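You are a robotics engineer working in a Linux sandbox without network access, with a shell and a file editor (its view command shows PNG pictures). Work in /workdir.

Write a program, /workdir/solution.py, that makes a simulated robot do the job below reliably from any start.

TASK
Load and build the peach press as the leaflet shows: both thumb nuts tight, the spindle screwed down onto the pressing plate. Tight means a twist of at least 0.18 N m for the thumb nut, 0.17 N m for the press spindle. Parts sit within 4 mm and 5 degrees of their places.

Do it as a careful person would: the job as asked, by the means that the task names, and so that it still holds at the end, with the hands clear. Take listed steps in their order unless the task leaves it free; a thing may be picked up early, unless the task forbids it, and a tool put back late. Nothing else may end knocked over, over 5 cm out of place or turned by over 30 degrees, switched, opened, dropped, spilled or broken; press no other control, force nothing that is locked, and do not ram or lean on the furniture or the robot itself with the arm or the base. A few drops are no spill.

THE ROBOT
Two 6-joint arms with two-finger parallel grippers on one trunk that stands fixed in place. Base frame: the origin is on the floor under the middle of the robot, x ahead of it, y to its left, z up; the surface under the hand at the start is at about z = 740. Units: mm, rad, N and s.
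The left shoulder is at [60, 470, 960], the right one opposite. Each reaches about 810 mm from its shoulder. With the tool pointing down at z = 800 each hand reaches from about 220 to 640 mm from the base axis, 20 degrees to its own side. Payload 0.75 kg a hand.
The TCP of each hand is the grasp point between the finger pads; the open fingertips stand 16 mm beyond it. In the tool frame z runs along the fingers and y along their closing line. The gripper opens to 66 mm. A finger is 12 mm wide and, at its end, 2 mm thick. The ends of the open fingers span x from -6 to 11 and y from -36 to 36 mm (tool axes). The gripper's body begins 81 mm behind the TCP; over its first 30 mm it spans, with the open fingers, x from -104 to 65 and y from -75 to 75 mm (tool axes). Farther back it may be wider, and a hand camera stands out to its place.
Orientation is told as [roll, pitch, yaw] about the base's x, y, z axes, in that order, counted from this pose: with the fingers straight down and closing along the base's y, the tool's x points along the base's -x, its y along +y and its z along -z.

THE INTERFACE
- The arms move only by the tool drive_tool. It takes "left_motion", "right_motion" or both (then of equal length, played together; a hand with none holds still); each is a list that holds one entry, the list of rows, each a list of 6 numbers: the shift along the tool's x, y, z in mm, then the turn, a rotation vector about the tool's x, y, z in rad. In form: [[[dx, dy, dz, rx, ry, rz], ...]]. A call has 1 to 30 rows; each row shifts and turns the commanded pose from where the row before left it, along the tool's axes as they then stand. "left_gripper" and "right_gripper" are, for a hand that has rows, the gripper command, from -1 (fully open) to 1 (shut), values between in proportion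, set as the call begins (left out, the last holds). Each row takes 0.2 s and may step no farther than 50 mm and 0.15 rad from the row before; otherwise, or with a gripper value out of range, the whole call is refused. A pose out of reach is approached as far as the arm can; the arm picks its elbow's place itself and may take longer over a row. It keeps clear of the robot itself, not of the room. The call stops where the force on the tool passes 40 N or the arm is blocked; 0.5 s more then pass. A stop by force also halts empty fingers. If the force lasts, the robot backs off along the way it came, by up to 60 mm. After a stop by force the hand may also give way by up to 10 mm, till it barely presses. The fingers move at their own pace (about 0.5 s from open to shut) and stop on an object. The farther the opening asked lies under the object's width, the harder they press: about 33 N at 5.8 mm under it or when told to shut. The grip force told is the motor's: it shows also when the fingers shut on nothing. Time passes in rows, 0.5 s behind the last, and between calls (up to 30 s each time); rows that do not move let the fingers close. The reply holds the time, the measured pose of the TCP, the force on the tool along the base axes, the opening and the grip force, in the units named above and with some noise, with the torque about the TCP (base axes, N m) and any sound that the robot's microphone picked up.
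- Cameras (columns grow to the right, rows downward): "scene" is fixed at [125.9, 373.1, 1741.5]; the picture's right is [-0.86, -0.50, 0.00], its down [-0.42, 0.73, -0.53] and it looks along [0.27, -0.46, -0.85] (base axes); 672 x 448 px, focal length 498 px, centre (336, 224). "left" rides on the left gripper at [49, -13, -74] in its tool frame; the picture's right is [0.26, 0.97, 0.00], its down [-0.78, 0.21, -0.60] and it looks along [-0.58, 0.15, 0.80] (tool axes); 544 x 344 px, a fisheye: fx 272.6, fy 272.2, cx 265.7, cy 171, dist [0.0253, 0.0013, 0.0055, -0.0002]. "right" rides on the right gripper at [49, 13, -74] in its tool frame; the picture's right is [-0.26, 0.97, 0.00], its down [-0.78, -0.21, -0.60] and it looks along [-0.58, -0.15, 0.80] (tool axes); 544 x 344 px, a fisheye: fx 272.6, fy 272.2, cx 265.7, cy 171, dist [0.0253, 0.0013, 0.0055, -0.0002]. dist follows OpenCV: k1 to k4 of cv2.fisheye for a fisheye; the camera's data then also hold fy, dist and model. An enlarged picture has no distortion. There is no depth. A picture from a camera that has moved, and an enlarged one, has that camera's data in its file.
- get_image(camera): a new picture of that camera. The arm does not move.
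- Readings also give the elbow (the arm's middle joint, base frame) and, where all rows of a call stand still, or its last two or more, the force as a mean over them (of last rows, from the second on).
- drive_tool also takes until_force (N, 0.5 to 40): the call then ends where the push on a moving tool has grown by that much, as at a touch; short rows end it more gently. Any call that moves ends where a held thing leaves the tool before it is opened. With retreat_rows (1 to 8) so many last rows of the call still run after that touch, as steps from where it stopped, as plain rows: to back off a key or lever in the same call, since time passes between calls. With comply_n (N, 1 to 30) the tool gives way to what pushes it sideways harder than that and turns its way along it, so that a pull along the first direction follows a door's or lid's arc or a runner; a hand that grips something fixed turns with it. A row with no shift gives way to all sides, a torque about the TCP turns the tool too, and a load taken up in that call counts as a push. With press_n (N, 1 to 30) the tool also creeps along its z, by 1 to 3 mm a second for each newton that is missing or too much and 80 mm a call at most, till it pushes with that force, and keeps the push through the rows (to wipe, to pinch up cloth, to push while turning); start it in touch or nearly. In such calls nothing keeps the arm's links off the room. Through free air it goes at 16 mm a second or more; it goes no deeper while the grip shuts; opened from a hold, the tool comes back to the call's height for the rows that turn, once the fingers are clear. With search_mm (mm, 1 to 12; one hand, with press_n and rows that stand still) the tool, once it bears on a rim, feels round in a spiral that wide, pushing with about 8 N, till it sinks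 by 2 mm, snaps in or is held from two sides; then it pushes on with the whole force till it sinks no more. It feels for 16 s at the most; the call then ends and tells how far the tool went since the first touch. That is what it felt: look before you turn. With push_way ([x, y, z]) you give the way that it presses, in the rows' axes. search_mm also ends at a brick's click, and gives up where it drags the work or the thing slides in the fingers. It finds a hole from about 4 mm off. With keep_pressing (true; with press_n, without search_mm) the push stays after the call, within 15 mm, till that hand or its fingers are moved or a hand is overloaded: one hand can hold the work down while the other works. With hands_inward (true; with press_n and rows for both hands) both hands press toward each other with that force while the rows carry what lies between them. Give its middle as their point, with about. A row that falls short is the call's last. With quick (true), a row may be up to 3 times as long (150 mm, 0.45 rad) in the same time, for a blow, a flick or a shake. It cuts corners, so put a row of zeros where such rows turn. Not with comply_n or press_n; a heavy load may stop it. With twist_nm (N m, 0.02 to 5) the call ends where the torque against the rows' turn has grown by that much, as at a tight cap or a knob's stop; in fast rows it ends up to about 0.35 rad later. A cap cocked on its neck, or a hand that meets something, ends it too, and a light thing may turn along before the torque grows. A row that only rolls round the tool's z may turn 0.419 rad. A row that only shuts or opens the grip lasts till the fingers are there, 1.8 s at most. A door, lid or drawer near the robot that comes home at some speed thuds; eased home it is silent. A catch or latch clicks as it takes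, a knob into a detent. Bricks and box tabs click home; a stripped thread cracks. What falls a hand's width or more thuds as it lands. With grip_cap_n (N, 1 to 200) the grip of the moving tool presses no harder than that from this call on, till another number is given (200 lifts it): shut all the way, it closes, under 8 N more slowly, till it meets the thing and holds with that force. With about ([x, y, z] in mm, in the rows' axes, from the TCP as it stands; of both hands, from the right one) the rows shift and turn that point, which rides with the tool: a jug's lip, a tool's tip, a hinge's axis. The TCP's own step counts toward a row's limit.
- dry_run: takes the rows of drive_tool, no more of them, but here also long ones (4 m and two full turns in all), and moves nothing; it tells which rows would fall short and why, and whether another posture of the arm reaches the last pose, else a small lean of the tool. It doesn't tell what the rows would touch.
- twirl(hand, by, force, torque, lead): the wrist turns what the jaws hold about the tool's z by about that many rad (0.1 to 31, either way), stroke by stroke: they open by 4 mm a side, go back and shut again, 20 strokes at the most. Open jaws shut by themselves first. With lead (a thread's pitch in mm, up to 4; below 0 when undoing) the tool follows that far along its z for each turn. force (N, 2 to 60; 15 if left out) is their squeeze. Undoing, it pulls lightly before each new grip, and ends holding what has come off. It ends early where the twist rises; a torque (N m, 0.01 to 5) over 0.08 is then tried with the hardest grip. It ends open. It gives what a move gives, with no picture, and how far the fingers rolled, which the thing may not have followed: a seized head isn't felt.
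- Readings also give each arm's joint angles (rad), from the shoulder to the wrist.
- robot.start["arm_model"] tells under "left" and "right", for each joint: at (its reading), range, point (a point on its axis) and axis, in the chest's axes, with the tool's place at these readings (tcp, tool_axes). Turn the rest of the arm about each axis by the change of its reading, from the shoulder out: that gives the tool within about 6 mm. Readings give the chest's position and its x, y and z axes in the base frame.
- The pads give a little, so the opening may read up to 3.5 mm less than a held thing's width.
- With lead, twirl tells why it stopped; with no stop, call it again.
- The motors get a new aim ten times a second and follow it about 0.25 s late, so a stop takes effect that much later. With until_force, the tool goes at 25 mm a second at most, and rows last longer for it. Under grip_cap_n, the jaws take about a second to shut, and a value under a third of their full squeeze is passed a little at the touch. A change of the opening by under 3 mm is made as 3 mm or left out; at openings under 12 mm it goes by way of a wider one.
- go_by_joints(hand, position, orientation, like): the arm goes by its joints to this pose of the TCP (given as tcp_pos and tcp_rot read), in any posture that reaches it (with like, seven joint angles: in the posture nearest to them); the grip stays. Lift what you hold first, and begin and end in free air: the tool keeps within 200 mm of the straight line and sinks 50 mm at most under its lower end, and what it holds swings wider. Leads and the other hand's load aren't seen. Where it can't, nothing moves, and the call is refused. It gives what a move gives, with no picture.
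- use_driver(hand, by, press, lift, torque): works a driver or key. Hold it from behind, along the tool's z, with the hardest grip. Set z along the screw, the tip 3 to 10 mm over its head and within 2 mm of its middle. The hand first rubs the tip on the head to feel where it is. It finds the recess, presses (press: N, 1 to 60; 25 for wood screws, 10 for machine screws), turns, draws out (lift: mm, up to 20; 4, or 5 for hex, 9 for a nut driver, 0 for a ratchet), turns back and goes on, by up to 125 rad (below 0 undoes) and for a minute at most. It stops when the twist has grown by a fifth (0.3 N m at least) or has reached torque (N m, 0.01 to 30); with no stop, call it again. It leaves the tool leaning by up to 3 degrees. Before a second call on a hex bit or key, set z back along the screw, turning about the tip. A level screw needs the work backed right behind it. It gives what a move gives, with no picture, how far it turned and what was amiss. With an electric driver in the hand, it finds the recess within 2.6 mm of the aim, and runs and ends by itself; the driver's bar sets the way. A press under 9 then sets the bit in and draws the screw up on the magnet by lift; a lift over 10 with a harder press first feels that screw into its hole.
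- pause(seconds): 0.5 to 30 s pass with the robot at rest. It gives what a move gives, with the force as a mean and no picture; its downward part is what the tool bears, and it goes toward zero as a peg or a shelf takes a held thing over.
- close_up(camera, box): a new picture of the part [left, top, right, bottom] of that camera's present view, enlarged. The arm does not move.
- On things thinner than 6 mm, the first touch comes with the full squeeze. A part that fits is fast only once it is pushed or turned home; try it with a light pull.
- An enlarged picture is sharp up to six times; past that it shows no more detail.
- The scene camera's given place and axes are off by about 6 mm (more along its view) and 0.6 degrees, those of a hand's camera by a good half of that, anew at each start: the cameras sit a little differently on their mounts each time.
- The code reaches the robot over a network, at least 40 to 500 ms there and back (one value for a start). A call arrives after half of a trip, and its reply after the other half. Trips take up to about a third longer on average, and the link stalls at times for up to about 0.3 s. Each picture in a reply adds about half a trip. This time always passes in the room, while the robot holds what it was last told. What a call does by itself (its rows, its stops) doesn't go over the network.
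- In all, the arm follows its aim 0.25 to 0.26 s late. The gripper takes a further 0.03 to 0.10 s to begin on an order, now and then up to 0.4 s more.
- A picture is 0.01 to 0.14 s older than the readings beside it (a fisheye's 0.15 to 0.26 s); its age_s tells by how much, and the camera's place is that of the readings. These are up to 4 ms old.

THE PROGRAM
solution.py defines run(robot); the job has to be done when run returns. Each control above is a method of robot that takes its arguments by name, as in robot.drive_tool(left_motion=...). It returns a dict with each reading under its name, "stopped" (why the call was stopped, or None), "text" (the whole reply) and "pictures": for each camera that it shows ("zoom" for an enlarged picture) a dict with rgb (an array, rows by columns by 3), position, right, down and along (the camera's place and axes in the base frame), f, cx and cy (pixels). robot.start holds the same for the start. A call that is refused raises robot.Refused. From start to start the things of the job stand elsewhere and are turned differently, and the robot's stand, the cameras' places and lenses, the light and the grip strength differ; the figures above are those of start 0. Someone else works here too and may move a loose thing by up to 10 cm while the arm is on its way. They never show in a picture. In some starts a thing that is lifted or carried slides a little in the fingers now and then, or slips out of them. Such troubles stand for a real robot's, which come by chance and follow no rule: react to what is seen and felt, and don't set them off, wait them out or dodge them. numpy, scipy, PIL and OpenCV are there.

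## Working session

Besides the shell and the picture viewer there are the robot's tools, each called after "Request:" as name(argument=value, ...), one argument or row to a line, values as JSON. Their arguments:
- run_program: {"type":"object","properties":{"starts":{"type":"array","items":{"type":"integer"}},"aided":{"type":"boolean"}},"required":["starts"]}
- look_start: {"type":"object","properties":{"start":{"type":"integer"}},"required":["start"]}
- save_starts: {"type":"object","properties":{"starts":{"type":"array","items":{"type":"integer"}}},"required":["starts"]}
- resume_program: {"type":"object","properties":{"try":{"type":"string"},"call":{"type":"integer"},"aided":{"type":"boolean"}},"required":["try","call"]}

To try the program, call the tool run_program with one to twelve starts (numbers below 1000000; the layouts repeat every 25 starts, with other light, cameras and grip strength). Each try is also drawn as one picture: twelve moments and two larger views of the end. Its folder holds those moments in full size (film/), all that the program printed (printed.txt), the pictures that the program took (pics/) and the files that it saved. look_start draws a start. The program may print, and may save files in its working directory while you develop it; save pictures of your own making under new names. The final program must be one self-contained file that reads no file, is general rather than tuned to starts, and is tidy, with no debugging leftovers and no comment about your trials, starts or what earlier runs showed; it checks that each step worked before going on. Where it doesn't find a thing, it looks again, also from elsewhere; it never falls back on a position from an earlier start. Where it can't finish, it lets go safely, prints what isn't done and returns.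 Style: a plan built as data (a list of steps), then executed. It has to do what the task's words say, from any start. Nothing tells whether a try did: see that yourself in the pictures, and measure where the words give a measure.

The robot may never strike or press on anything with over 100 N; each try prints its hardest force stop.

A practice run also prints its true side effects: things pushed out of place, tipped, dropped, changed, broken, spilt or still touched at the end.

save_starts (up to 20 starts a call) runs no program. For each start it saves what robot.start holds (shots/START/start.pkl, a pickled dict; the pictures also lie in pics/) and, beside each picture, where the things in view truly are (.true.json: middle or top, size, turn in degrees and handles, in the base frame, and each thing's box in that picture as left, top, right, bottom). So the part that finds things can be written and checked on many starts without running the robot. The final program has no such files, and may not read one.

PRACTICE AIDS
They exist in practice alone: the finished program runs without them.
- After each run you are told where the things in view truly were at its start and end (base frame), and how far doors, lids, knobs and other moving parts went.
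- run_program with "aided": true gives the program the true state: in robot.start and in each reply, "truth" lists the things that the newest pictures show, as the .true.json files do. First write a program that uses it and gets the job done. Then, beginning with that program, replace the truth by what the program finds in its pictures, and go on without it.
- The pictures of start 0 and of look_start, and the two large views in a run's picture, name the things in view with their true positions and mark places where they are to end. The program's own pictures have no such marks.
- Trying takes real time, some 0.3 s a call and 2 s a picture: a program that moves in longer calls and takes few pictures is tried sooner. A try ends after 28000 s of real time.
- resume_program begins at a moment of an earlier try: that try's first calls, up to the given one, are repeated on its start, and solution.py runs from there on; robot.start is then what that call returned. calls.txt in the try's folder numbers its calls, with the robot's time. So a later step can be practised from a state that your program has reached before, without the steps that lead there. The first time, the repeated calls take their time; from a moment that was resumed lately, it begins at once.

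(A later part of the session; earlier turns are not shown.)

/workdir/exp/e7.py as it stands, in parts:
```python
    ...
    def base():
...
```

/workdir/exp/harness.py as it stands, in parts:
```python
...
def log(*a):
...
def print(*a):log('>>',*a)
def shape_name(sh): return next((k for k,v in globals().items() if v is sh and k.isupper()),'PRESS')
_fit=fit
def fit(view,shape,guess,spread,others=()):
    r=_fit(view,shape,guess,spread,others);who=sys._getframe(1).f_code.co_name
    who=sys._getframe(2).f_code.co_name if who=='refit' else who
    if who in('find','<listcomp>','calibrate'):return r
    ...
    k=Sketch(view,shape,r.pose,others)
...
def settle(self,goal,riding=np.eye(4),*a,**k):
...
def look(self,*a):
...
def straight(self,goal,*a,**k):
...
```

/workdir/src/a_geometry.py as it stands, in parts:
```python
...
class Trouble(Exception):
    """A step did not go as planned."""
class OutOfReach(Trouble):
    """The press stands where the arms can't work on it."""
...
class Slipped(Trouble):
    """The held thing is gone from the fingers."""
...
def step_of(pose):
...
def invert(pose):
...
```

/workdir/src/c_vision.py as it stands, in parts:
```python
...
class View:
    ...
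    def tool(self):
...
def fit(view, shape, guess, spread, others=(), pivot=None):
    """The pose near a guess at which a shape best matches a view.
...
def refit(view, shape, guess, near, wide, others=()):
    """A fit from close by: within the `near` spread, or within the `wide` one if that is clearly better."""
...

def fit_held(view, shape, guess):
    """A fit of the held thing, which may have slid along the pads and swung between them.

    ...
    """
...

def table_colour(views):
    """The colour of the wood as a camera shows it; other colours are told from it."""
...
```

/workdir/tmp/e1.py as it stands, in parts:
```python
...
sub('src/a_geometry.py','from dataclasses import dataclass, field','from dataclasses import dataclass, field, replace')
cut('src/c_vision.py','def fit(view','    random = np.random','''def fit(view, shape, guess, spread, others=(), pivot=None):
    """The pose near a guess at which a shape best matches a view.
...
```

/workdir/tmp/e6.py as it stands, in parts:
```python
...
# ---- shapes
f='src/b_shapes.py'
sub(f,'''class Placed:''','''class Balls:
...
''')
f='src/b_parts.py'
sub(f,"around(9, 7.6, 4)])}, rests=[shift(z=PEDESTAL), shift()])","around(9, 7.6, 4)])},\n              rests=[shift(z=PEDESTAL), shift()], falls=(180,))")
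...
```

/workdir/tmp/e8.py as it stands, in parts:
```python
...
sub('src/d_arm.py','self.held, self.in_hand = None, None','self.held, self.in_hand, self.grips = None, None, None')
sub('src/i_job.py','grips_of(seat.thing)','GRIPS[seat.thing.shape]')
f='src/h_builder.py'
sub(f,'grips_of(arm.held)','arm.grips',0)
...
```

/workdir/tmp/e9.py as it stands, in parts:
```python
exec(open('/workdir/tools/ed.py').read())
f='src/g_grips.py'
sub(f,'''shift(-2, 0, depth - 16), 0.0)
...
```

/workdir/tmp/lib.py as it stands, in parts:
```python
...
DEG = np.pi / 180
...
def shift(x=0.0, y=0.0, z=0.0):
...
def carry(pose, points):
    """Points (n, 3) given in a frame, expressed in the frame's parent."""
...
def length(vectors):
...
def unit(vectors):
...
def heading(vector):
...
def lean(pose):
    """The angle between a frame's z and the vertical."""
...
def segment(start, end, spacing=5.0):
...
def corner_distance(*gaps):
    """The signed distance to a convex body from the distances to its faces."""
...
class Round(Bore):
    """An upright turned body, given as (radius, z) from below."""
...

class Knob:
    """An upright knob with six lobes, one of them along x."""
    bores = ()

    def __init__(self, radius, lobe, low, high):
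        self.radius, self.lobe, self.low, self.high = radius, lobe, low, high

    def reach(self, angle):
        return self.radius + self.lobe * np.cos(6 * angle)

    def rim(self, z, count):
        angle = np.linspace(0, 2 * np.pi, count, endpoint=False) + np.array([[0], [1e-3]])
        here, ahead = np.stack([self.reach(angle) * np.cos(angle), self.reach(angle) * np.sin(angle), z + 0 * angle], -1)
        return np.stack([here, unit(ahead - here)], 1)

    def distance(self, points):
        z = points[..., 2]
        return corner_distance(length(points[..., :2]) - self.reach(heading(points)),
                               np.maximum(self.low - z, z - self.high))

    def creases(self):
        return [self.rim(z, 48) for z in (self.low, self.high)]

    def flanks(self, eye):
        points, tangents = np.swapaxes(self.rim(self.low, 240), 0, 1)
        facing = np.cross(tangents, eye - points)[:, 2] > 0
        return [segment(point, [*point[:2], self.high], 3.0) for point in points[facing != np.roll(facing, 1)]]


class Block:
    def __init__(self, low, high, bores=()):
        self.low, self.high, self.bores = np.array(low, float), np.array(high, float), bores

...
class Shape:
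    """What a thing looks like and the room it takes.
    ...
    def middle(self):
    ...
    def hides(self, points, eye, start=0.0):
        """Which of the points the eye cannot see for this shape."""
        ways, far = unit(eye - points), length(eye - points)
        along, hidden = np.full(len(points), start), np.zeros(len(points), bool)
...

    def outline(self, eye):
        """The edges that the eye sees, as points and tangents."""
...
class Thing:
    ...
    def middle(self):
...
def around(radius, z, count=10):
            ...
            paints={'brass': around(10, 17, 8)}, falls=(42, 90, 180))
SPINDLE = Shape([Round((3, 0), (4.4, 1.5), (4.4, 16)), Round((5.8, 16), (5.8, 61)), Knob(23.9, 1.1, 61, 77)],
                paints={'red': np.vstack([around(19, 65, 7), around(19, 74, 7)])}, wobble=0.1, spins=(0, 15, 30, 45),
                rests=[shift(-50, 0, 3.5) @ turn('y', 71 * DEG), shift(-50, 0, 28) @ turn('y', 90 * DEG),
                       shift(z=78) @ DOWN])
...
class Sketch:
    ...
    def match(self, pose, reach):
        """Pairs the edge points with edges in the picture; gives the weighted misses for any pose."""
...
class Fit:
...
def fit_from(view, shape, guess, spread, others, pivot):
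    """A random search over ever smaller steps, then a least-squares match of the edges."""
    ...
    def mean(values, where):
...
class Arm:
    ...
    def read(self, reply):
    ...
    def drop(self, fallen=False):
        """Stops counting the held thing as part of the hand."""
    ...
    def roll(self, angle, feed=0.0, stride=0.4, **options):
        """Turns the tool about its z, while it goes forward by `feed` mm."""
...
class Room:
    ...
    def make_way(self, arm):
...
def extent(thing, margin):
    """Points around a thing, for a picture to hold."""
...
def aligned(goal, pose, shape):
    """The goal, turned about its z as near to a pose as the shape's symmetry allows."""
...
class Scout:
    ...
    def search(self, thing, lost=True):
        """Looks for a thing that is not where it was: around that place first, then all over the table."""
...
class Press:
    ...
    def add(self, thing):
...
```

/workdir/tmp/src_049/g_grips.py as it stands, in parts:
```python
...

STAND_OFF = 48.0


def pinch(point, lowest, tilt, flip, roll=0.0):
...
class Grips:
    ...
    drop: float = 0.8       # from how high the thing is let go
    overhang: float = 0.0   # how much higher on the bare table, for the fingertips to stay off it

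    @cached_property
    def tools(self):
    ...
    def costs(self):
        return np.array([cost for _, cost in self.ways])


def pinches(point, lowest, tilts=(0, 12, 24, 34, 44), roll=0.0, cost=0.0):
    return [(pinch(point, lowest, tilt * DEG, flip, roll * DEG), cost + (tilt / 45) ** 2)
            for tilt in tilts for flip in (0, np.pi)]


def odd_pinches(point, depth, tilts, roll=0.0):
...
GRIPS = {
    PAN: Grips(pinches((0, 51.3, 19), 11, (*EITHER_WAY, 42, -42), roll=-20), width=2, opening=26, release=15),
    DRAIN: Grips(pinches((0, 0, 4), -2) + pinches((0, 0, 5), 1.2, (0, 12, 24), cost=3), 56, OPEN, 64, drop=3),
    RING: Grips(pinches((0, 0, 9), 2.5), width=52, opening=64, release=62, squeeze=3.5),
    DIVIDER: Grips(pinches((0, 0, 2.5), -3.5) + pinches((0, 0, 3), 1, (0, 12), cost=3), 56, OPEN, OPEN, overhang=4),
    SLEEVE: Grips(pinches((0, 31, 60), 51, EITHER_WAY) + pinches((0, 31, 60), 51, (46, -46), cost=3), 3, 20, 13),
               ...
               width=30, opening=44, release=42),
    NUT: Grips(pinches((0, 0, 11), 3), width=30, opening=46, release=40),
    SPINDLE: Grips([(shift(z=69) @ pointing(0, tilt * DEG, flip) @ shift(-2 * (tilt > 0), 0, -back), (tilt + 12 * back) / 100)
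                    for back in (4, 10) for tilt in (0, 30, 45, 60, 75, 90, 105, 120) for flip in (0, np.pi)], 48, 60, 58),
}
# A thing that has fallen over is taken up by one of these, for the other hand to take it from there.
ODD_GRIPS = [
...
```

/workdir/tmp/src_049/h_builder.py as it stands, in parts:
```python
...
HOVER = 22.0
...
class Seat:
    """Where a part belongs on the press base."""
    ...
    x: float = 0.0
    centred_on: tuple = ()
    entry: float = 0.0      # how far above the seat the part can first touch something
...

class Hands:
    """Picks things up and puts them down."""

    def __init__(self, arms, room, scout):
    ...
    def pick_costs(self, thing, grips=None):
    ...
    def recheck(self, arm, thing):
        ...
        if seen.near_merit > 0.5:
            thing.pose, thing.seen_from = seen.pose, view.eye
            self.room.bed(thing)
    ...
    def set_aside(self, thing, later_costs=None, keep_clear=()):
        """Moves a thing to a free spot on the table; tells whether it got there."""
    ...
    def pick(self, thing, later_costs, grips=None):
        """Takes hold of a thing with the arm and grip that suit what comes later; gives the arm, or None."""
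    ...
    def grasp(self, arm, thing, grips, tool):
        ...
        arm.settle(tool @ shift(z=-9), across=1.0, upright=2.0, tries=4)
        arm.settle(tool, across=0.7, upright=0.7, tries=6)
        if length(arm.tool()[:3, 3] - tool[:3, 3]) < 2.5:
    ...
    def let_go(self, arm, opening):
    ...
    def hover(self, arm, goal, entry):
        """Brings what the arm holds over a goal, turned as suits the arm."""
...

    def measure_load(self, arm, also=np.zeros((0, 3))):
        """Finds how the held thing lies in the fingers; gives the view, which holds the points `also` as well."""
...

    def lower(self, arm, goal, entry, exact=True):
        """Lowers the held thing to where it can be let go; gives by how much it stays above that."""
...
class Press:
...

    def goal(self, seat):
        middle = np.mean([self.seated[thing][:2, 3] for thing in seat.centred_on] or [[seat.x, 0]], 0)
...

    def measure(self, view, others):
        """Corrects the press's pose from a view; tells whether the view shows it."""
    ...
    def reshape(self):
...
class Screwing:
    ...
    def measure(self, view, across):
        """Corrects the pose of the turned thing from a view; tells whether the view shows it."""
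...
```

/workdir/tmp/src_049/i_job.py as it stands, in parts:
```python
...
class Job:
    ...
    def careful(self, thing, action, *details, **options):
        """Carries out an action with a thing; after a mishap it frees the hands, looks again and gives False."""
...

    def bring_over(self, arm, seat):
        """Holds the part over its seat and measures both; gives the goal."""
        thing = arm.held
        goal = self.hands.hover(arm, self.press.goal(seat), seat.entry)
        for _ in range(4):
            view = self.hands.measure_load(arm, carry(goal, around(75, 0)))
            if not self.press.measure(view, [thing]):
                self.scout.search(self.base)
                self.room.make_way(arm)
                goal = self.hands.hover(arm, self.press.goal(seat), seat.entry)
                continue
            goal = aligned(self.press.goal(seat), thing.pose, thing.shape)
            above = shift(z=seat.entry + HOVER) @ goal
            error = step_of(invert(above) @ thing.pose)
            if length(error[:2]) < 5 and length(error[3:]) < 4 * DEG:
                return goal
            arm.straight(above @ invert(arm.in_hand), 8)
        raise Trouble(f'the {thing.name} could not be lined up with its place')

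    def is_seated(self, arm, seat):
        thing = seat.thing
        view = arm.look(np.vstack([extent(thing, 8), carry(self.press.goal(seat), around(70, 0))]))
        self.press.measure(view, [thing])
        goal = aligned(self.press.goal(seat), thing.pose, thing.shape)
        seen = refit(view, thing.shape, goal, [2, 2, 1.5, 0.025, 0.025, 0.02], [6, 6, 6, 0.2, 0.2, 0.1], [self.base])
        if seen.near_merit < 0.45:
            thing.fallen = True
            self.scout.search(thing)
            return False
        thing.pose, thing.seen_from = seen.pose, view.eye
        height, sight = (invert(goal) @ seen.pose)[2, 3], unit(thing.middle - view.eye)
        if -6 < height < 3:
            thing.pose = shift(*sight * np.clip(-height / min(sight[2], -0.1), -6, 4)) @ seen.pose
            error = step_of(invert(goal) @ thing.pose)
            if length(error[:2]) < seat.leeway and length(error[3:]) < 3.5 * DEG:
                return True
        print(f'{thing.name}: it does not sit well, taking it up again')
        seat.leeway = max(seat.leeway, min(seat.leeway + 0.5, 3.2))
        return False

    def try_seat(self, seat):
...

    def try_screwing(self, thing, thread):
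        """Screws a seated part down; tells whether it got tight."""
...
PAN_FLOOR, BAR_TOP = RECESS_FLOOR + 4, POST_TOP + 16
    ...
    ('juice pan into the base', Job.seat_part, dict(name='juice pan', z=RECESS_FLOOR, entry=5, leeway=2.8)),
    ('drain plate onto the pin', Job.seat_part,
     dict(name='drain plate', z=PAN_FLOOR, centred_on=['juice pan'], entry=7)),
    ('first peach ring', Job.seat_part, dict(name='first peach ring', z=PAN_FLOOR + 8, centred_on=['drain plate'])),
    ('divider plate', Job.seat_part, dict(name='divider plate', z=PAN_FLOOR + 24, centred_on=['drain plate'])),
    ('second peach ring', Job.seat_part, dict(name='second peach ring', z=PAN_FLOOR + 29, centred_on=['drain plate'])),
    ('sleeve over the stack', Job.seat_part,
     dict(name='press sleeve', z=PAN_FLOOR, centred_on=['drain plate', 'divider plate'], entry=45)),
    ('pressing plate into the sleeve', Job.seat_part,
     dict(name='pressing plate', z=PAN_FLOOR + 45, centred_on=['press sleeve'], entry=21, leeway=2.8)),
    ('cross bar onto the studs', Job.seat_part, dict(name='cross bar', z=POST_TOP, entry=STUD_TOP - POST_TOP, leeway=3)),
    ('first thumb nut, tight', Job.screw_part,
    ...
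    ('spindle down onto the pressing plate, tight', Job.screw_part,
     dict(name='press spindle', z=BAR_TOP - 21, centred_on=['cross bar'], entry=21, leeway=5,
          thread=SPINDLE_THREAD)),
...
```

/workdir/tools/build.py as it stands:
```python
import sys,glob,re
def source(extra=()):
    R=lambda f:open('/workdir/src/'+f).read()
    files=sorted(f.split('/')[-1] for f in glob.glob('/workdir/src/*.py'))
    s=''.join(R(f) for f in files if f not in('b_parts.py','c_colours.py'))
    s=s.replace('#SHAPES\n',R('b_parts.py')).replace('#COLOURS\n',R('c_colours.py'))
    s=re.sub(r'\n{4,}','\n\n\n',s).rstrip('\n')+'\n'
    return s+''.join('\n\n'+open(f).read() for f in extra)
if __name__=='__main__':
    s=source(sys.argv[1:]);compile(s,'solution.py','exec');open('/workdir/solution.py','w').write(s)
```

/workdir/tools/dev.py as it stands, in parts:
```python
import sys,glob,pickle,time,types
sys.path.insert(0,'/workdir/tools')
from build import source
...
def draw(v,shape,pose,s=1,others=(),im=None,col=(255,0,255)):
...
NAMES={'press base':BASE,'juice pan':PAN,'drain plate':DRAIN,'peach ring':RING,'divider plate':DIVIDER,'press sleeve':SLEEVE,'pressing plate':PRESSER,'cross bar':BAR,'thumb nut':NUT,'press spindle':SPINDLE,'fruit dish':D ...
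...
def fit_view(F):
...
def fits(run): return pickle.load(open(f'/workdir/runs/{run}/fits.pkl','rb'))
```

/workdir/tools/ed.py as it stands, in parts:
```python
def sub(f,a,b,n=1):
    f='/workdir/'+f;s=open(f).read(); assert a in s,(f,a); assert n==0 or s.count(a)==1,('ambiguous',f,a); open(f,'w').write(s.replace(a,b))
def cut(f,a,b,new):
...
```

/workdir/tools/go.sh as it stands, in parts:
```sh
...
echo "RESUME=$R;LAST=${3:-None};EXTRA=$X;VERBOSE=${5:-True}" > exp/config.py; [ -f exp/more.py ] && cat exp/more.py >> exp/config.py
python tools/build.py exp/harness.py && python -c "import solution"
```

View /workdir/tmp/m.png

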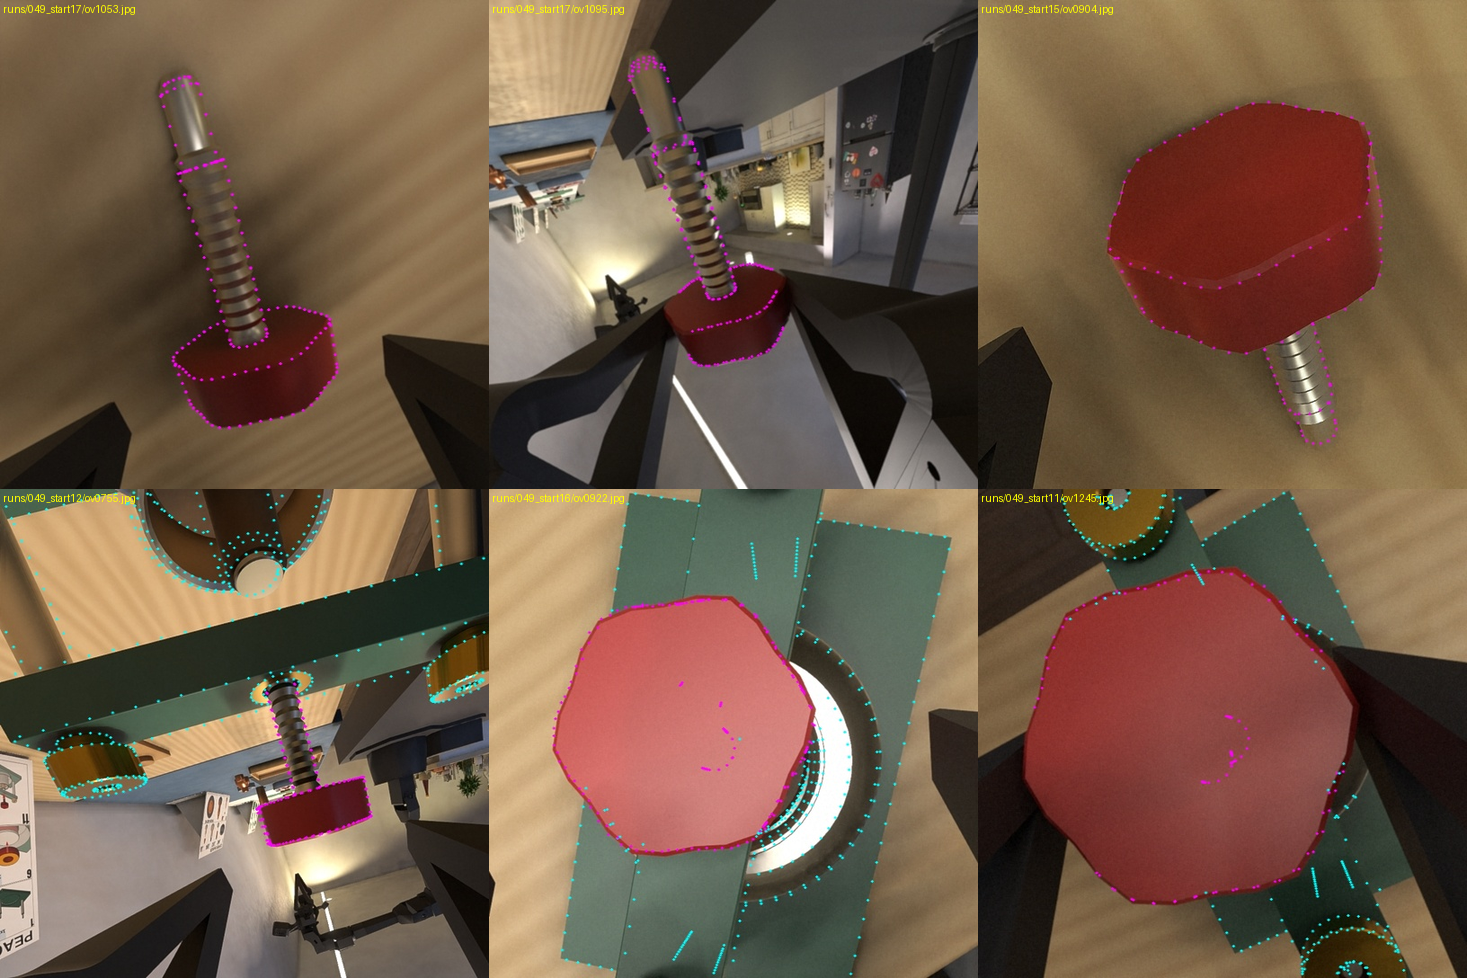

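```bash
cd /workdir && cat > tmp/e2.py <<'EOF'
import sys;sys.path.insert(0,'/workdir/tools')
from ed import *
cut('src/b_shapes.py','        ways, far = unit(eye - points)','    def outline','''        ways, far = unit(eye - points), np.minimum(length(eye - points) - 1, 400)
        along, hidden = np.full(len(points), start), np.zeros(len(points), bool)
        rays = np.arange(len(points))
        while len(rays):
            gap = self.distance(points[rays] + along[rays, None] * ways[rays])
            hidden[rays] = gap < -0.08
            along[rays] += np.maximum(0.8 * gap, 0.4 + 0.03 * along[rays])
            rays = rays[~hidden[rays] & (along[rays] < far[rays])]
        return hidden

''')
cut('src/b_shapes.py','class Knob:','class Block:','''class Knob:
    """An upright knob with six lobes, one of them along x, and bevelled rims."""
    bores = ()

    def __init__(self, radius, lobe, low, high, bevel):
        self.radius, self.lobe = radius, lobe
        self.heights, self.insets = np.array([low, low + bevel, high - bevel, high]), np.array([bevel, 0, 0, bevel])

    def reach(self, angle, z):
        return self.radius + self.lobe * np.cos(6 * angle) - np.interp(z, self.heights, self.insets)

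    def rim(self, z, count):
        angle = np.linspace(0, 2 * np.pi, count, endpoint=False) + np.array([[0], [1e-3]])
        reach = self.reach(angle, z)
        here, ahead = np.stack([reach * np.cos(angle), reach * np.sin(angle), z + 0 * angle], -1)
        return np.stack([here, unit(ahead - here)], 1)

    def distance(self, points):
        z = points[..., 2]
        return corner_distance(length(points[..., :2]) - self.reach(heading(points), z),
                               np.maximum(self.heights[0] - z, z - self.heights[-1]))

    def creases(self):
        return [self.rim(z, 48) for z in self.heights]

    def flanks(self, eye):
        points, tangents = np.swapaxes(self.rim(self.heights[1], 240), 0, 1)
        facing = np.cross(tangents, eye - points)[:, 2] > 0
        return [segment(point, [*point[:2], self.heights[2]], 3.0) for point in points[facing != np.roll(facing, 1)]]


''')
sub('src/b_parts.py','Knob(23.9, 1.1, 61, 77)','Knob(23.9, 1.1, 61, 77, 1.0)')
EOF
python tmp/e2.py && cat > tmp/t_sp.py <<'EOF'
exec(open('/workdir/tools/dev.py').read())
import lib
FS=[]
for run in ['049_start11','049_start12','049_start13','049_start14','049_start15','049_start16','049_start17']:
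    seen=set();k=0
    for F in fits(run):
        if F['name']=='SPINDLE' and F['n'] not in seen and F['who'] in('recheck','is_seated','measure_load'):
            seen.add(F['n']);FS.append((fit_view(F),F['pose']))
print(len(FS));FS=FS[::2]
def make(p):
    r,l,lo,hi,b,rs,rt,zs,tip=p
    return Shape([Round((3,tip),(rt,tip+1.5),(rt,zs)),Round((rs,zs),(rs,lo)),Knob(r,l,lo,hi,b)])
P=np.array([24.2,1.1,61,77,1.0,5.8,4.4,16,0.])
from lib import fit_from
def score(p):
    sh=make(p);return np.mean([fit_from(v,sh,g,np.array([1,1,1,.02,.02,.03])*.7,(),shift(*carry(g,sh.middle[None])[0])).edges for v,g in FS])
t=time.time();s=score(P);print(s,time.time()-t)
for i,d in((0,.3),(4,.3),(1,.2),(2,.5),(5,.25),(6,.25),(7,1),(8,.7)):
    for sg in(1,-1):
        imp=False
        while True:
            Q=P.copy();Q[i]+=sg*d;q=score(Q)
            if q>s+.001:P,s,imp=Q,q,True;print(P,round(s,3),flush=True)
            else:break
        if imp:break
EOF
timeout 570 python tmp/t_sp.py
```

```text
47
0.6863515 6.163027763366699
[24.2  1.1 61.  77.   0.7  5.8  4.4 16.   0. ] 0.692
[24.2  1.1 61.  77.   0.4  5.8  4.4 16.   0. ] 0.706
[24.2  1.1 61.  77.   0.1  5.8  4.4 16.   0. ] 0.772
[24.2  1.1 61.5 77.   0.1  5.8  4.4 16.   0. ] 0.775
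[24.2   1.1  61.5  77.    0.1   6.05  4.4  16.    0.  ] 0.777
[24.2   1.1  61.5  77.    0.1   6.05  4.4  16.    0.7 ] 0.778
```

```bash
cd /workdir && cat > tmp/t_sp2.py <<'EOF'
exec(open('/workdir/tools/dev.py').read())
import lib,re
from lib import fit_from
FS=[]
for run in ['049_start1%d'%i for i in range(1,8)]:
    seen=set();T={}
    for l in open(f'/workdir/runs/{run}/log.txt'):
        m=re.match(r'\[(\d+) .* SPINDLE e.*truth \[(.*)\]',l)
        if m:T.setdefault(int(m[1]),np.array(m[2].split(),float))
    k=0
    for F in fits(run):
        if F['name']=='SPINDLE' and F['n'] not in seen and F['n'] in T:
            k+=F['who']=='measure'
            if F['who']=='measure' and k>1:continue
            seen.add(F['n']);v=fit_view(F);m=carry(F['pose'],np.array([[0,0,38.5]]))[0]
            FS.append((v,F['pose'],(m-T[F['n']])[2],F['who'],np.arccos(unit(v.eye-m)@F['pose'][:3,2])/DEG))
FS=[f for f in FS if lean(f[1])<.2]
ang=np.array([f[4] for f in FS]);print(len(FS),np.sort(ang).round())
def make(r,l,lo,hi,b):return Shape([Round((3,.5),(4.4,2),(4.4,16)),Round((6,16),(6,lo)),Knob(r,l,lo,hi,b)])
for p in [(23.9,1.1,61,77,.01),(24.2,1.1,61.5,77,.01),(24.4,1.1,61.5,77,.01),(24.2,1.1,61.5,77.5,.01),(24.4,1.1,62,77,.01),(23.9,1.1,61,78,1),(24.3,1.1,61,78,1),(24.3,1.1,61,78,.6)]:
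    sh=make(*p);R=[]
    for v,g,z,w,a in FS:
        f=fit_from(v,sh,g,np.array([2,2,2,.02,.02,.03]),(),shift(*carry(g,sh.middle[None])[0]));R.append((f.edges,carry(f.pose,np.array([[0,0,39]]))[0,2]-z,lean(f.pose)/DEG))
    R=np.array(R);print(p,*[f'| {R[m].mean(0)} sd {R[m,1].std():.1f}' for m in(ang<22,(ang>=22)&(ang<60),ang>=60)],flush=True)
EOF
timeout 570 python tmp/t_sp2.py
```

```text
41 [  6.   8.   8.   9.  17.  18.  18.  18.  18.  18.  19.  19.  19.  19.  19.  19.  19.  19.  20.  22.  22.  24.  24.  25.  25.  25.  25.  33.  45.  46.  46.  54.  56.  57.  58.  78.  85. 100. 100.
 100. 100.]
(23.9, 1.1, 61, 77, 0.01) | [ 0.85 -1.89  0.42] sd 0.9 | [ 0.83 -0.58  0.97] sd 1.2 | [0.59 0.63 1.48] sd 0.6
(24.2, 1.1, 61.5, 77, 0.01) | [ 0.85 -3.16  0.45] sd 0.9 | [ 0.83 -1.22  0.92] sd 1.0 | [0.6  0.2  1.65] sd 0.7
(24.4, 1.1, 61.5, 77, 0.01) | [ 0.86 -4.06  0.51] sd 1.0 | [ 0.83 -1.6   0.88] sd 1.2 | [0.6  0.33 1.41] sd 0.6
(24.2, 1.1, 61.5, 77.5, 0.01) | [ 0.85 -3.74  0.39] sd 0.9 | [ 0.83 -1.66  0.92] sd 1.4 | [0.59 0.09 1.32] sd 0.3
(24.4, 1.1, 62, 77, 0.01) | [ 0.86 -3.97  0.67] sd 1.0 | [ 0.8  -1.32  0.85] sd 1.4 | [0.58 0.09 1.55] sd 0.5
(23.9, 1.1, 61, 78, 1) | [ 0.79 -1.01  0.37] sd 0.4 | [ 0.78 -0.58  0.73] sd 0.7 | [0.56 0.17 1.4 ] sd 0.5
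(24.3, 1.1, 61, 78, 1) | [ 0.79 -2.79  0.49] sd 0.5 | [ 0.77 -1.33  0.71] sd 1.0 | [0.56 0.51 1.51] sd 0.4
(24.3, 1.1, 61, 78, 0.6) | [ 0.77 -3.47  0.87] sd 0.5 | [ 0.74 -1.9   0.72] sd 1.1 | [0.55 0.47 1.04] sd 0.4
```

```bash
cd /workdir && cat > tmp/e3.py <<'EOF'
import sys;sys.path.insert(0,'/workdir/tools')
from ed import *
sub('src/b_parts.py','Round((3, 0), (4.4, 1.5), (4.4, 16)), Round((5.8, 16), (5.8, 61)), Knob(23.9, 1.1, 61, 77, 1.0)','Round((3, 0), (4.4, 1.5), (4.4, 16)), Round((6, 16), (6, 61)), Knob(23.7, 1.1, 61, 78, 1.0)')
EOF
python tmp/e3.py; cat > tmp/t_sp3.py <<'EOF'
exec(open('/workdir/tools/dev.py').read())
import re
ims=[]
for run in sorted(x.split('/')[-1] for x in glob.glob('/workdir/runs/04[69]_*')):
    seen=set();T={}
    for l in open(f'/workdir/runs/{run}/log.txt'):
        m=re.match(r'\[(\d+) .* SPINDLE e([\d.]+)',l)
        if m:T.setdefault(int(m[1]),m[2])
    for F in fits(run):
        if F['name']=='SPINDLE' and F['n'] not in seen and F['who']=='recheck' and lean(F['pose'])>.5:
            seen.add(F['n']);v=fit_view(F);f=fit(v,SPINDLE,F['guess'],F['spread']);print(run[-7:],F['n'],T[F['n']],round(f.edges,2),round(f.near_merit,2),round(lean(f.pose)/DEG),end=' | ')
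            if f.near_merit<.56:ims.append(draw(v,SPINDLE,f.pose))
cv2.imwrite('tmp/m.png',np.hstack(ims[:3])[...,::-1])
EOF
python tmp/t_sp3.py
```

```text
start10 815 0.63 0.74 0.71 76 | _start3 880 0.69 0.74 0.74 71 | _start4 774 0.74 0.73 0.73 71 | _start5 778 0.42 0.38 0.38 63 | _start5 784 0.54 0.59 0.58 71 | _start6 838 0.65 0.72 0.72 71 | _start7 888 0.69 0.74 0.74 71 | _start7 895 0.79 0.73 0.73 71 | _start8 140 0.68 0.74 0.74 71 | _start8 169 0.68 0.7 0.7 71 | start11 1226 0.70 0.74 0.74 72 | start12 726 0.58 0.53 0.53 71 | start13 872 0.67 0.77 0.77 71 | start14 927 0.73 0.72 0.7 90 | start14 933 0.69 0.73 0.71 90 | start15 904 0.67 0.75 0.75 71 | start15 928 0.66 0.74 0.74 71 | start16 879 0.71 0.75 0.75 71 | start17 1053 0.55 0.6 0.58 71 | start17 1076 0.54 0.59 0.57 71 | start17 1145 0.59 0.69 0.66 71 | start17 1156 0.64 0.71 0.71 71 | 
```

View /workdir/tmp/m.png

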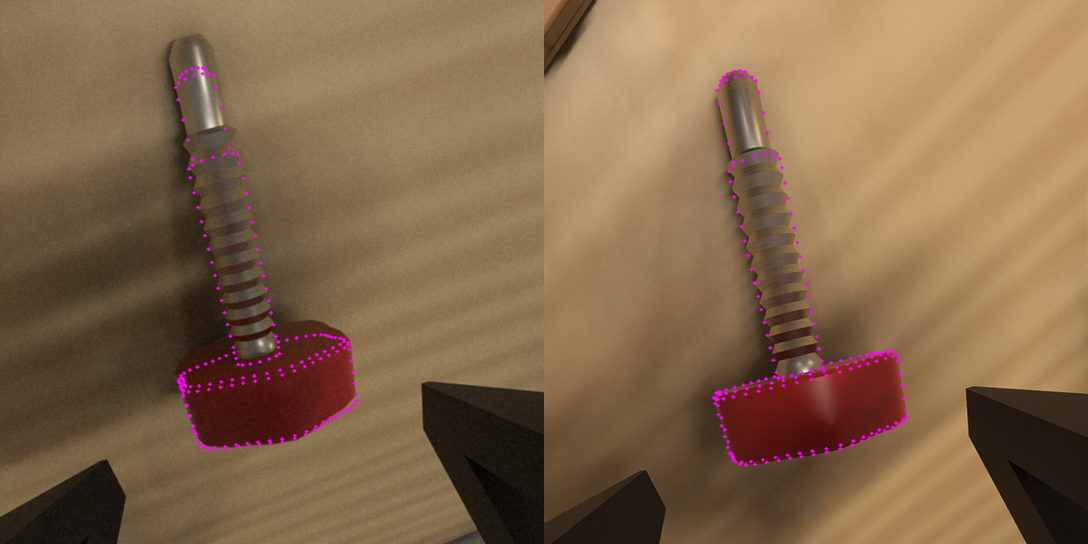

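```bash
cd /workdir && cat > tmp/e4.py <<'EOF'
import sys;sys.path.insert(0,'/workdir/tools')
from ed import *
cut('src/c_vision.py','def fit_held(','def table_colour','''def fit_held(view, shape, guess, others):
    """A fit of the held thing, which may have slid along the pads and swung between them.

    Only edges count here, as the hand shades the thing and is mirrored in it.
    """
    plain = replace(shape, paints={})
    best = fit(view, plain, guess, [1.5, 1.5, 1.5, 0.035, 0.035, 0.035], others, view.tool)
    for spread in ([4.5, 2, 4.5, 0.06, 0.2, 0.06], [7, 2, 7, 0.12, 0.45, 0.12]):
        slid = fit(view, plain, guess, spread, others, view.tool)
        best = slid if slid.edges > best.edges + 0.025 else best
        if best.edges > 0.6:
            break
    return best


''')
# grips
sub('src/g_grips.py','''fingertips to stay off it
''','''fingertips to stay off it
    sight: tuple = (0, 60)  # from how many degrees off its axis the hand's camera measures it well
''')
sub('src/g_grips.py','''        return np.array([cost for _, cost in self.ways])
''','''        return np.array([cost for _, cost in self.ways])

    @cached_property
    def sight_costs(self):
        angle = np.arccos(-self.tools[:, 2, :3] @ LINE_OF_SIGHT) / DEG
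        beyond = np.maximum(np.maximum(self.sight[0] - angle, angle - self.sight[1]), 0)
        return np.where(beyond < 22, (beyond / 12) ** 2, np.inf)
''')
sub('src/g_grips.py','STAND_OFF = 48.0\n','STAND_OFF = 48.0\nLINE_OF_SIGHT = unit(np.array([-49.0, 0, 74]))    # from the camera to the pads, in the tool\'s axes\n')
sub('src/g_grips.py','width=30, opening=46, release=40),','width=30, opening=46, release=40, sight=(0, 48)),')
sub('src/g_grips.py','for flip in (0, np.pi)], 48, 60, 58),\n}','for flip in (0, np.pi)],\n                   width=48, opening=60, release=58, sight=(20, 60)),\n}')
# hands
cut('src/h_builder.py','    def measure_load(','    def lower(','''    def measure_load(self, arm):
        """Finds how the held thing lies in the fingers; gives how well that matches the picture."""
        thing = arm.held
        thing.pose = arm.tool() @ arm.in_hand
        view = arm.look(extent(thing, 10))
        if arm.opening < arm.grips.width - 8:
            raise Slipped(f'the {arm.drop(fallen=True).name} is gone from the fingers')
        seen = fit_held(view, thing.shape, view.tool @ arm.in_hand, [self.scout.base])
        if seen.edges > 0.48:
            arm.in_hand = invert(view.tool) @ aligned(seen.pose, thing.pose, thing.shape, keep_lobes=True)
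        thing.pose = view.tool @ arm.in_hand
        return seen.edges

    def has_slid(self, arm):
        """Whether the held thing lies otherwise in the fingers than it last did."""
        before, points = arm.in_hand, arm.held.shape.creases[::5, 0]
        self.measure_load(arm)
        return length(carry(aligned(arm.in_hand, before, arm.held.shape), points) - carry(before, points)).max() > 3

''')
sub('src/h_builder.py','aligned(seen.pose, thing.pose, thing.shape, keep_lobes=True)','seen.pose')
cut('src/h_builder.py','    centred_on: tuple = ()','\n\nclass Hands','''    guides: tuple = ()      # the seated parts with which it has to be lined up on its way down
    entry: float = 0.0      # how far above the seat the part can first touch something
    loose: bool = False     # its guides have play, and are drawn to the middle with it
    leeway: float = 2.2     # how far aside it may seem to be; more where its place centres it
    match: float = 0.5      # how clearly it has to be seen in the fingers
''')
cut('src/h_builder.py','    def goal(self, seat):','    def measure(','''    def mouth(self, seat):
        """The seat, lined up with its guides."""
        middle = np.mean([self.seated[thing][:2, 3] for thing in seat.guides] or [[seat.x, 0]], 0)
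        return self.base.pose @ shift(*middle, seat.z)

    def place(self, seat):
        return self.base.pose @ shift(seat.x, 0, seat.z) if seat.loose else self.mouth(seat)

    def draw_in(self, seat):
        """Takes note that the guides of a seat have come along to the middle."""
        for thing in seat.guides:
            self.seated[thing][:2, 3] /= max(length(self.seated[thing][:2, 3]), 1)
        self.reshape()

''')
sub('src/h_builder.py','arm.settle(tool, across=0.7, upright=0.7, tries=6)','arm.settle(tool, across=0.7, upright=0.7, tries=8)')
cut('src/i_job.py','    def bring_over(','    def try_screwing','''    def bring_over(self, arm, seat):
        """Holds the part over its seat and measures both; gives the goal."""
        thing = arm.held
        goal = self.hands.hover(arm, self.press.mouth(seat), seat.entry)
        for _ in range(4):
            if self.hands.measure_load(arm) < seat.match:
                seat.match -= 0.1
                raise Trouble(f'the {thing.name} cannot be made out in the fingers')
            if not self.press.measure(arm.look(carry(goal, around(75, 0))), [thing]):
                self.scout.search(self.base)
                self.room.make_way(arm)
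                goal = self.hands.hover(arm, self.press.mouth(seat), seat.entry)
                continue
            goal = aligned(self.press.mouth(seat), thing.pose, thing.shape)
            above = shift(z=seat.entry + HOVER) @ goal
            error = step_of(invert(above) @ thing.pose)
            if length(error[:2]) < 5 and length(error[3:]) < 4 * DEG:
                return goal
            arm.straight(above @ invert(arm.in_hand), 8)
        raise Trouble(f'the {thing.name} could not be lined up with its place')

    def set_in(self, arm, seat):
        """Lowers the held part into its seat, feeling round it if need be, and lets go."""
        thing, grips = arm.held, arm.grips
        for aside in np.vstack([np.zeros((2, 3)), around(1.2, 0, 4)]):
            goal = self.bring_over(arm, seat)
            if self.hands.lower(arm, shift(*aside) @ goal, seat.entry) < 2 and not self.hands.has_slid(arm):
                break
            print(f'{thing.name}: it does not go down, trying again')
            arm.straight(shift(z=seat.entry + HOVER) @ goal @ invert(arm.in_hand), 8)
        else:
            raise Trouble(f'the {thing.name} does not go into its place')
        if seat.loose:
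            goal = aligned(self.press.place(seat), goal, thing.shape)
            arm.settle(shift(z=grips.drop) @ goal, arm.in_hand, across=0.7, upright=1.2, spin=0.2, tries=6)
            self.press.draw_in(seat)
        self.hands.let_go(arm, grips.release)

    def is_seated(self, arm, seat):
        thing = seat.thing
        view = arm.look(np.vstack([extent(thing, 8), carry(self.press.place(seat), around(70, 0))]))
        self.press.measure(view, [thing])
        goal = aligned(self.press.place(seat), thing.pose, thing.shape)
        seen = refit(view, thing.shape, goal, [2, 2, 1.5, 0.025, 0.025, 0.02], [6, 6, 6, 0.2, 0.2, 0.1], [self.base])
        if seen.near_merit < 0.45:
            thing.fallen = True
            self.scout.search(thing)
            return False
        thing.pose, thing.seen_from = seen.pose, view.eye
        height, sight = (invert(goal) @ seen.pose)[2, 3], unit(thing.middle - view.eye)
        if -6 < height < 3:
            thing.pose = shift(*-sight * height * sight[2] / (sight[2] ** 2 + 0.06)) @ seen.pose
            error = step_of(invert(aligned(goal, thing.pose, thing.shape)) @ thing.pose)
            if length(error[:2]) < seat.leeway and length(error[3:]) < 3.5 * DEG:
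                return True
        print(f'{thing.name}: it does not sit well, taking it up again')
        seat.leeway = max(seat.leeway, min(seat.leeway + 0.5, 3.2))
        return False

    def try_seat(self, seat):
        thing = seat.thing
        put_costs = self.hands.put_costs(thing, self.press.mouth(seat), seat.entry) + GRIPS[thing.shape].sight_costs
        if not np.isfinite(put_costs).any():
            raise OutOfReach('its place is out of reach')
        if not np.isfinite(self.hands.pick_costs(thing).min(1) + put_costs).any():
            self.hands.set_aside(thing, put_costs)
            return False
        arm = self.hands.pick(thing, put_costs)
        if arm is None:
            return False
        self.set_in(arm, seat)
        return self.is_seated(arm, seat)

    def seat_part(self, name, guides=(), **place):
        thing = self.named[name]
        seat = Seat(thing, guides=[self.named[other] for other in guides], **place)
        if not any(self.careful(thing, self.try_seat, seat) for _ in range(12)):
            raise Trouble(f'the {name} could not be put in its place')
        self.press.add(thing)

''')
cut('src/i_job.py',"    ('drain plate onto the pin'","    ('cross bar onto",'''    ('drain plate onto the pin', Job.seat_part,
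     dict(name='drain plate', z=PAN_FLOOR, guides=['juice pan'], entry=7, loose=True)),
    ('first peach ring', Job.seat_part, dict(name='first peach ring', z=PAN_FLOOR + 8)),
    ('divider plate', Job.seat_part, dict(name='divider plate', z=PAN_FLOOR + 24)),
    ('second peach ring', Job.seat_part, dict(name='second peach ring', z=PAN_FLOOR + 29)),
    ('sleeve over the stack', Job.seat_part,
     dict(name='press sleeve', z=PAN_FLOOR, guides=['drain plate', 'divider plate'], entry=45, loose=True, leeway=2.5)),
    ('pressing plate into the sleeve', Job.seat_part,
     dict(name='pressing plate', z=PAN_FLOOR + 45, guides=['press sleeve'], entry=21, loose=True, leeway=2.5)),
''')
sub('src/i_job.py',"centred_on=['cross bar']","guides=['cross bar']")
sub('exp/harness.py',"if who=='refit' else who","if who in('refit','fit_held') else who")
sub('exp/harness.py',"def fit(view,shape,guess,spread,others=()):\n    r=_fit(view,shape,guess,spread,others)","def fit(view,shape,guess,spread,others=(),pivot=None):\n    r=_fit(view,shape,guess,spread,others,pivot)")
sub('exp/harness.py',"if v is sh and k.isupper()","if k.isupper() and isinstance(v,Shape) and v.solids is sh.solids")
EOF
python tmp/e4.py; grep -n "press.goal\|centred_on\|measure_load" src/* tools/*.py | cut -c1-140
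python - <<'EOF'
exec(open('/workdir/tools/dev.py').read())
for n,s in NAMES.items():
    if s in GRIPS:print(n,GRIPS[s].sight_costs[:16].round(1))
EOF
grep -v "torque grew" runs/049_start11/log.txt | awk '/== 9/{f=1} /== 11/{f=0} f' | grep -v "measure NUT\|stroke\|examine" | sed 's/ [0-9]*s [0-9]*\]/]/' | cut -c1-200 | head -70
```

```text
src/h_builder.py:103:                self.measure_load(arm)
src/h_builder.py:142:        self.measure_load(giver)
src/h_builder.py:155:        self.measure_load(taker)
src/h_builder.py:161:        self.measure_load(arm)
src/h_builder.py:288:    def measure_load(self, arm):
src/h_builder.py:304:        self.measure_load(arm)
src/i_job.py:76:            if self.hands.measure_load(arm) < seat.match:
tools/plan_all.py:28:        th=job.named[d['name']];seat=Seat(th,d['z'],d.get('x',0),[job.named[o] for o in d.get('centred_on',())],d.get('
tools/plan_all.py:29:        goal=job.press.goal(seat);here=th in job.room.things
juice pan [0.  0.  0.  0.  0.  0.  0.3 0.  0.  0.3 1.9 0.  0.  1.9]
drain plate [0.  0.  0.  0.  0.  0.  0.4 0.  2.1 0.  0.  0.  0.  0.  0.  0. ]
peach ring [0.  0.  0.  0.  0.  0.  0.4 0.  2.1 0. ]
divider plate [0.  0.  0.  0.  0.  0.  0.4 0.  2.1 0.  0.  0.  0.  0. ]
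press sleeve [0.  0.  0.  0.  0.  0.  0.2 0.  0.  0.2 2.6 0.  0.  2.6]
pressing plate [0.  0.  0.  0.  0.  0.  0.4 0.  2.1 0. ]
cross bar [0.  0.  0.  0.  0.1 0.  1.7 0.  0.  0.  0.  0.  0.1 0.  1.8 0. ]
thumb nut [0.  0.  0.  0.  0.6 0.  2.6 0.  inf 0. ]
press spindle [0.  0.  0.1 1.9 2.4 0.5 inf 0.  inf 0.  inf 0.  inf 0.9 inf inf]
[654] == 9 cross bar onto the studs
[660]   recheck BAR e0.85 p1.00 s0.87 moved [ 0.1  0.  -0.3] [-0.3 -0.  -0. ] truth [ 2.5  3.  -0.3]
[676]   grip right 29.4 32.7 tilt 15 q [1.11, 0.86, 1.27, 0.11, 0.8, -0.48]
[682]   ~ look bar(363,-127,915,-177,1)
[682]   measure_load BAR e0.81 p1.00 s0.53 moved [ 0.8 -1.6 -0.7] [-0.8 -0.7 -0. ] truth [4.4 3.  0.2]
[682]   measure PRESS e0.74 p0.78 s0.24 moved [-1.4  0.8  0.8] [-0.1  0.2  0.4] truth [2.4 3.7 1.3]
[698] >> cross bar: it does not go down, trying again
[700] !! drive_tool ['stopped in row 4 (right hand): the held thing left the tool; the commanded pose is now the measured one']
[700] >> cross bar: the cross bar slipped out of the fingers
[702] >> cross bar: looking for it again
[717]   recheck BAR e0.87 p1.00 s0.82 moved [ 0.7  0.2 -0.2] [ 0.5  0.2 -0.2] truth [3.6 2.7 0.1]
[732]   grip right 29.7 33.1 tilt 6 q [0.82, 0.34, 1.79, -0.07, 0.91, 0.49]
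[737]   ~ look bar(364,-130,909,-176,1)
[737]   measure_load BAR e0.84 p1.00 s0.54 moved [-0.4 -0.2 -2.6] [0.1 1.3 0.3] truth [ 3.5  3.2 -0.2]
[737]   measure PRESS e0.60 p0.62 s0.23 moved [-4.8 -4.9 -0.9] [-0.1  0.3  0.6] truth [ 6.1  4.5 -0.4]
[740]   ~ look base(356,-134,811,-177,0) pan(355,-135,765,-134,0) drain(354,-135,760,-131,0) sleeve(354,-135,789,-29,0) ring1(355,-135,793,-113,0) divider(353,-135,782,-116,0) ring0(353,-135,772,-19,0
[740]   measure_load BAR e0.81 p1.00 s0.54 moved [ 0.2 -0.1 -0.2] [-0.2 -0.  -0. ] truth [ 4.3  3.4 -0.7]
[740]   measure PRESS e0.66 p0.78 s0.25 moved [-1.4 -1.  -0.2] [-0.1  0.2 -0.9] truth [4.6 3.4 0.3]
[768]   ~ look bar(357,-134,863,-177,0)
[768]   measure PRESS e0.64 p0.75 s0.44 moved [-0.4  0.   0.1] [-0.2  0.3  0.1] truth [4.3 3.6 0.6]
[768]   is_seated BAR e0.87 p1.00 s0.81 moved [ 0.  -0.6 -0.6] [ 0.1 -0.1 -0.6] truth [ 3.7  3.2 -0.5]
[768] == 10 first thumb nut, tight
[773]   recheck NUT e0.75 p0.79 s1.00 moved [ 0.1 -0.1  0.6] [-0. -0.  0.] truth [4.4 2.2 1.1]
[786]   grip right 26.9 33.0 tilt 0 q [0.48, 0.5, 1.97, -0.03, 0.68, -0.02]
[790]   measure_load NUT e0.78 p0.55 s0.61 moved [-0.3 -0.3  0.1] [ 0.   0.1 -0. ] truth [ 3.9  2.5 -0.1]
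[790]   measure PRESS e0.63 p0.78 s0.56 moved [-0.5 -0.6  0.5] [-0.4  0.5 -0.5] truth [4.2 3.1 1. ]
[808]   ~ look pressing(355,-134,820,-173,0)
[808]   measure PRESS e0.64 p0.75 s0.50 moved [-0.   0.3 -0.6] [-0.3  0.4  0.2] truth [ 4.   3.4 -0.1]
[808]   is_seated NUT e0.74 p1.00 s1.00 moved [-0.9 -1.5  1.1] [ 0.3 -0.3  0. ] truth [ 3.5  3.4 -0.1]
[812]   measure PRESS e0.77 p0.74 s0.79 moved [0.2 0.1 0.1] [-0.4  0.4 -0.1] truth [4.2 3.6 0.6]
[820]   grip right 29.7 7.8 tilt 0 q [0.75, 0.6, 1.23, -0.04, 1.32, -2.79]
[835]   grip right 29.4 9.4 tilt 1 q [0.75, 0.61, 1.23, -0.03, 1.34, -2.8]
[847]   grip right 28.1 5.9 tilt 0 q [0.74, 0.6, 1.23, -0.03, 1.32, -2.8]
[857]   grip right 28.1 5.8 tilt 1 q [0.74, 0.61, 1.23, -0.03, 1.33, -2.8]
[869]   grip right 28.3 5.2 tilt 1 q [0.75, 0.61, 1.23, -0.04, 1.33, -2.8]
[882]   grip right 27.8 9.2 tilt 1 q [0.75, 0.61, 1.23, -0.04, 1.32, -2.8]
[895]   grip right 27.8 8.8 tilt 1 q [0.74, 0.61, 1.23, -0.03, 1.32, -2.8]
[911]   grip right 29.0 33.1 tilt 1 q [0.74, 0.61, 1.23, -0.03, 1.32, -2.67]
[936]   tighten 0.22 31 left 0.6 3/0 4/2 4/2 6/3 19/4 28/4 24/7 21/8 24/9 18/11 16/13 14/15 9/16 12/18 8/19 10/21 -3/23 -7/25 -8/26 -5/28 -2/29 0/31 2/32 10/33 13/34 18/36 24/37 27/38
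[942]   grip right 29.4 8.9 tilt 0 q [0.74, 0.61, 1.24, -0.03, 1.31, -2.8]
[957]   grip right 29.0 32.6 tilt 1 q [0.74, 0.61, 1.24, -0.02, 1.31, -2.66]
[982]   tighten 0.21 31 left 0.9 1/0 5/1 5/2 4/3 22/4 28/5 18/6 20/8 20/9 17/11 16/13 13/15 15/16 14/18 11/19 -2/22 -2/23 -6/25 -1/26 -4/28 -1/29 -2/31 5/32 3/33 11/34 18/36 20/37 24/38
[988]   grip right 29.4 8.9 tilt 1 q [0.74, 0.6, 1.24, -0.02, 1.31, -2.8]
[995]   ~ look drain(355,-135,760,-131,0)
[1004]   grip right 29.0 32.4 tilt 1 q [0.74, 0.6, 1.25, -0.02, 1.31, -2.67]
[1029]   tighten 0.22 31 left 0.7 5/0 3/1 2/3 5/3 25/3 24/5 25/6 26/7 24/10 20/11 23/13 15/14 17/16 14/17 10/19 7/21 9/22 5/25 6/26 3/27 -9/30 -10/31 -5/32 -3/34 -0/35 12/35 17/37 24/38
[1033]   grip right 29.2 8.7 tilt 1 q [0.74, 0.6, 1.25, -0.02, 1.3, -2.8]
[1040]   ~ look base(352,-140,811,180,0) bar(353,-140,863,180,0)
[1043] >> first thumb nut: tight at 0.22 N m
```

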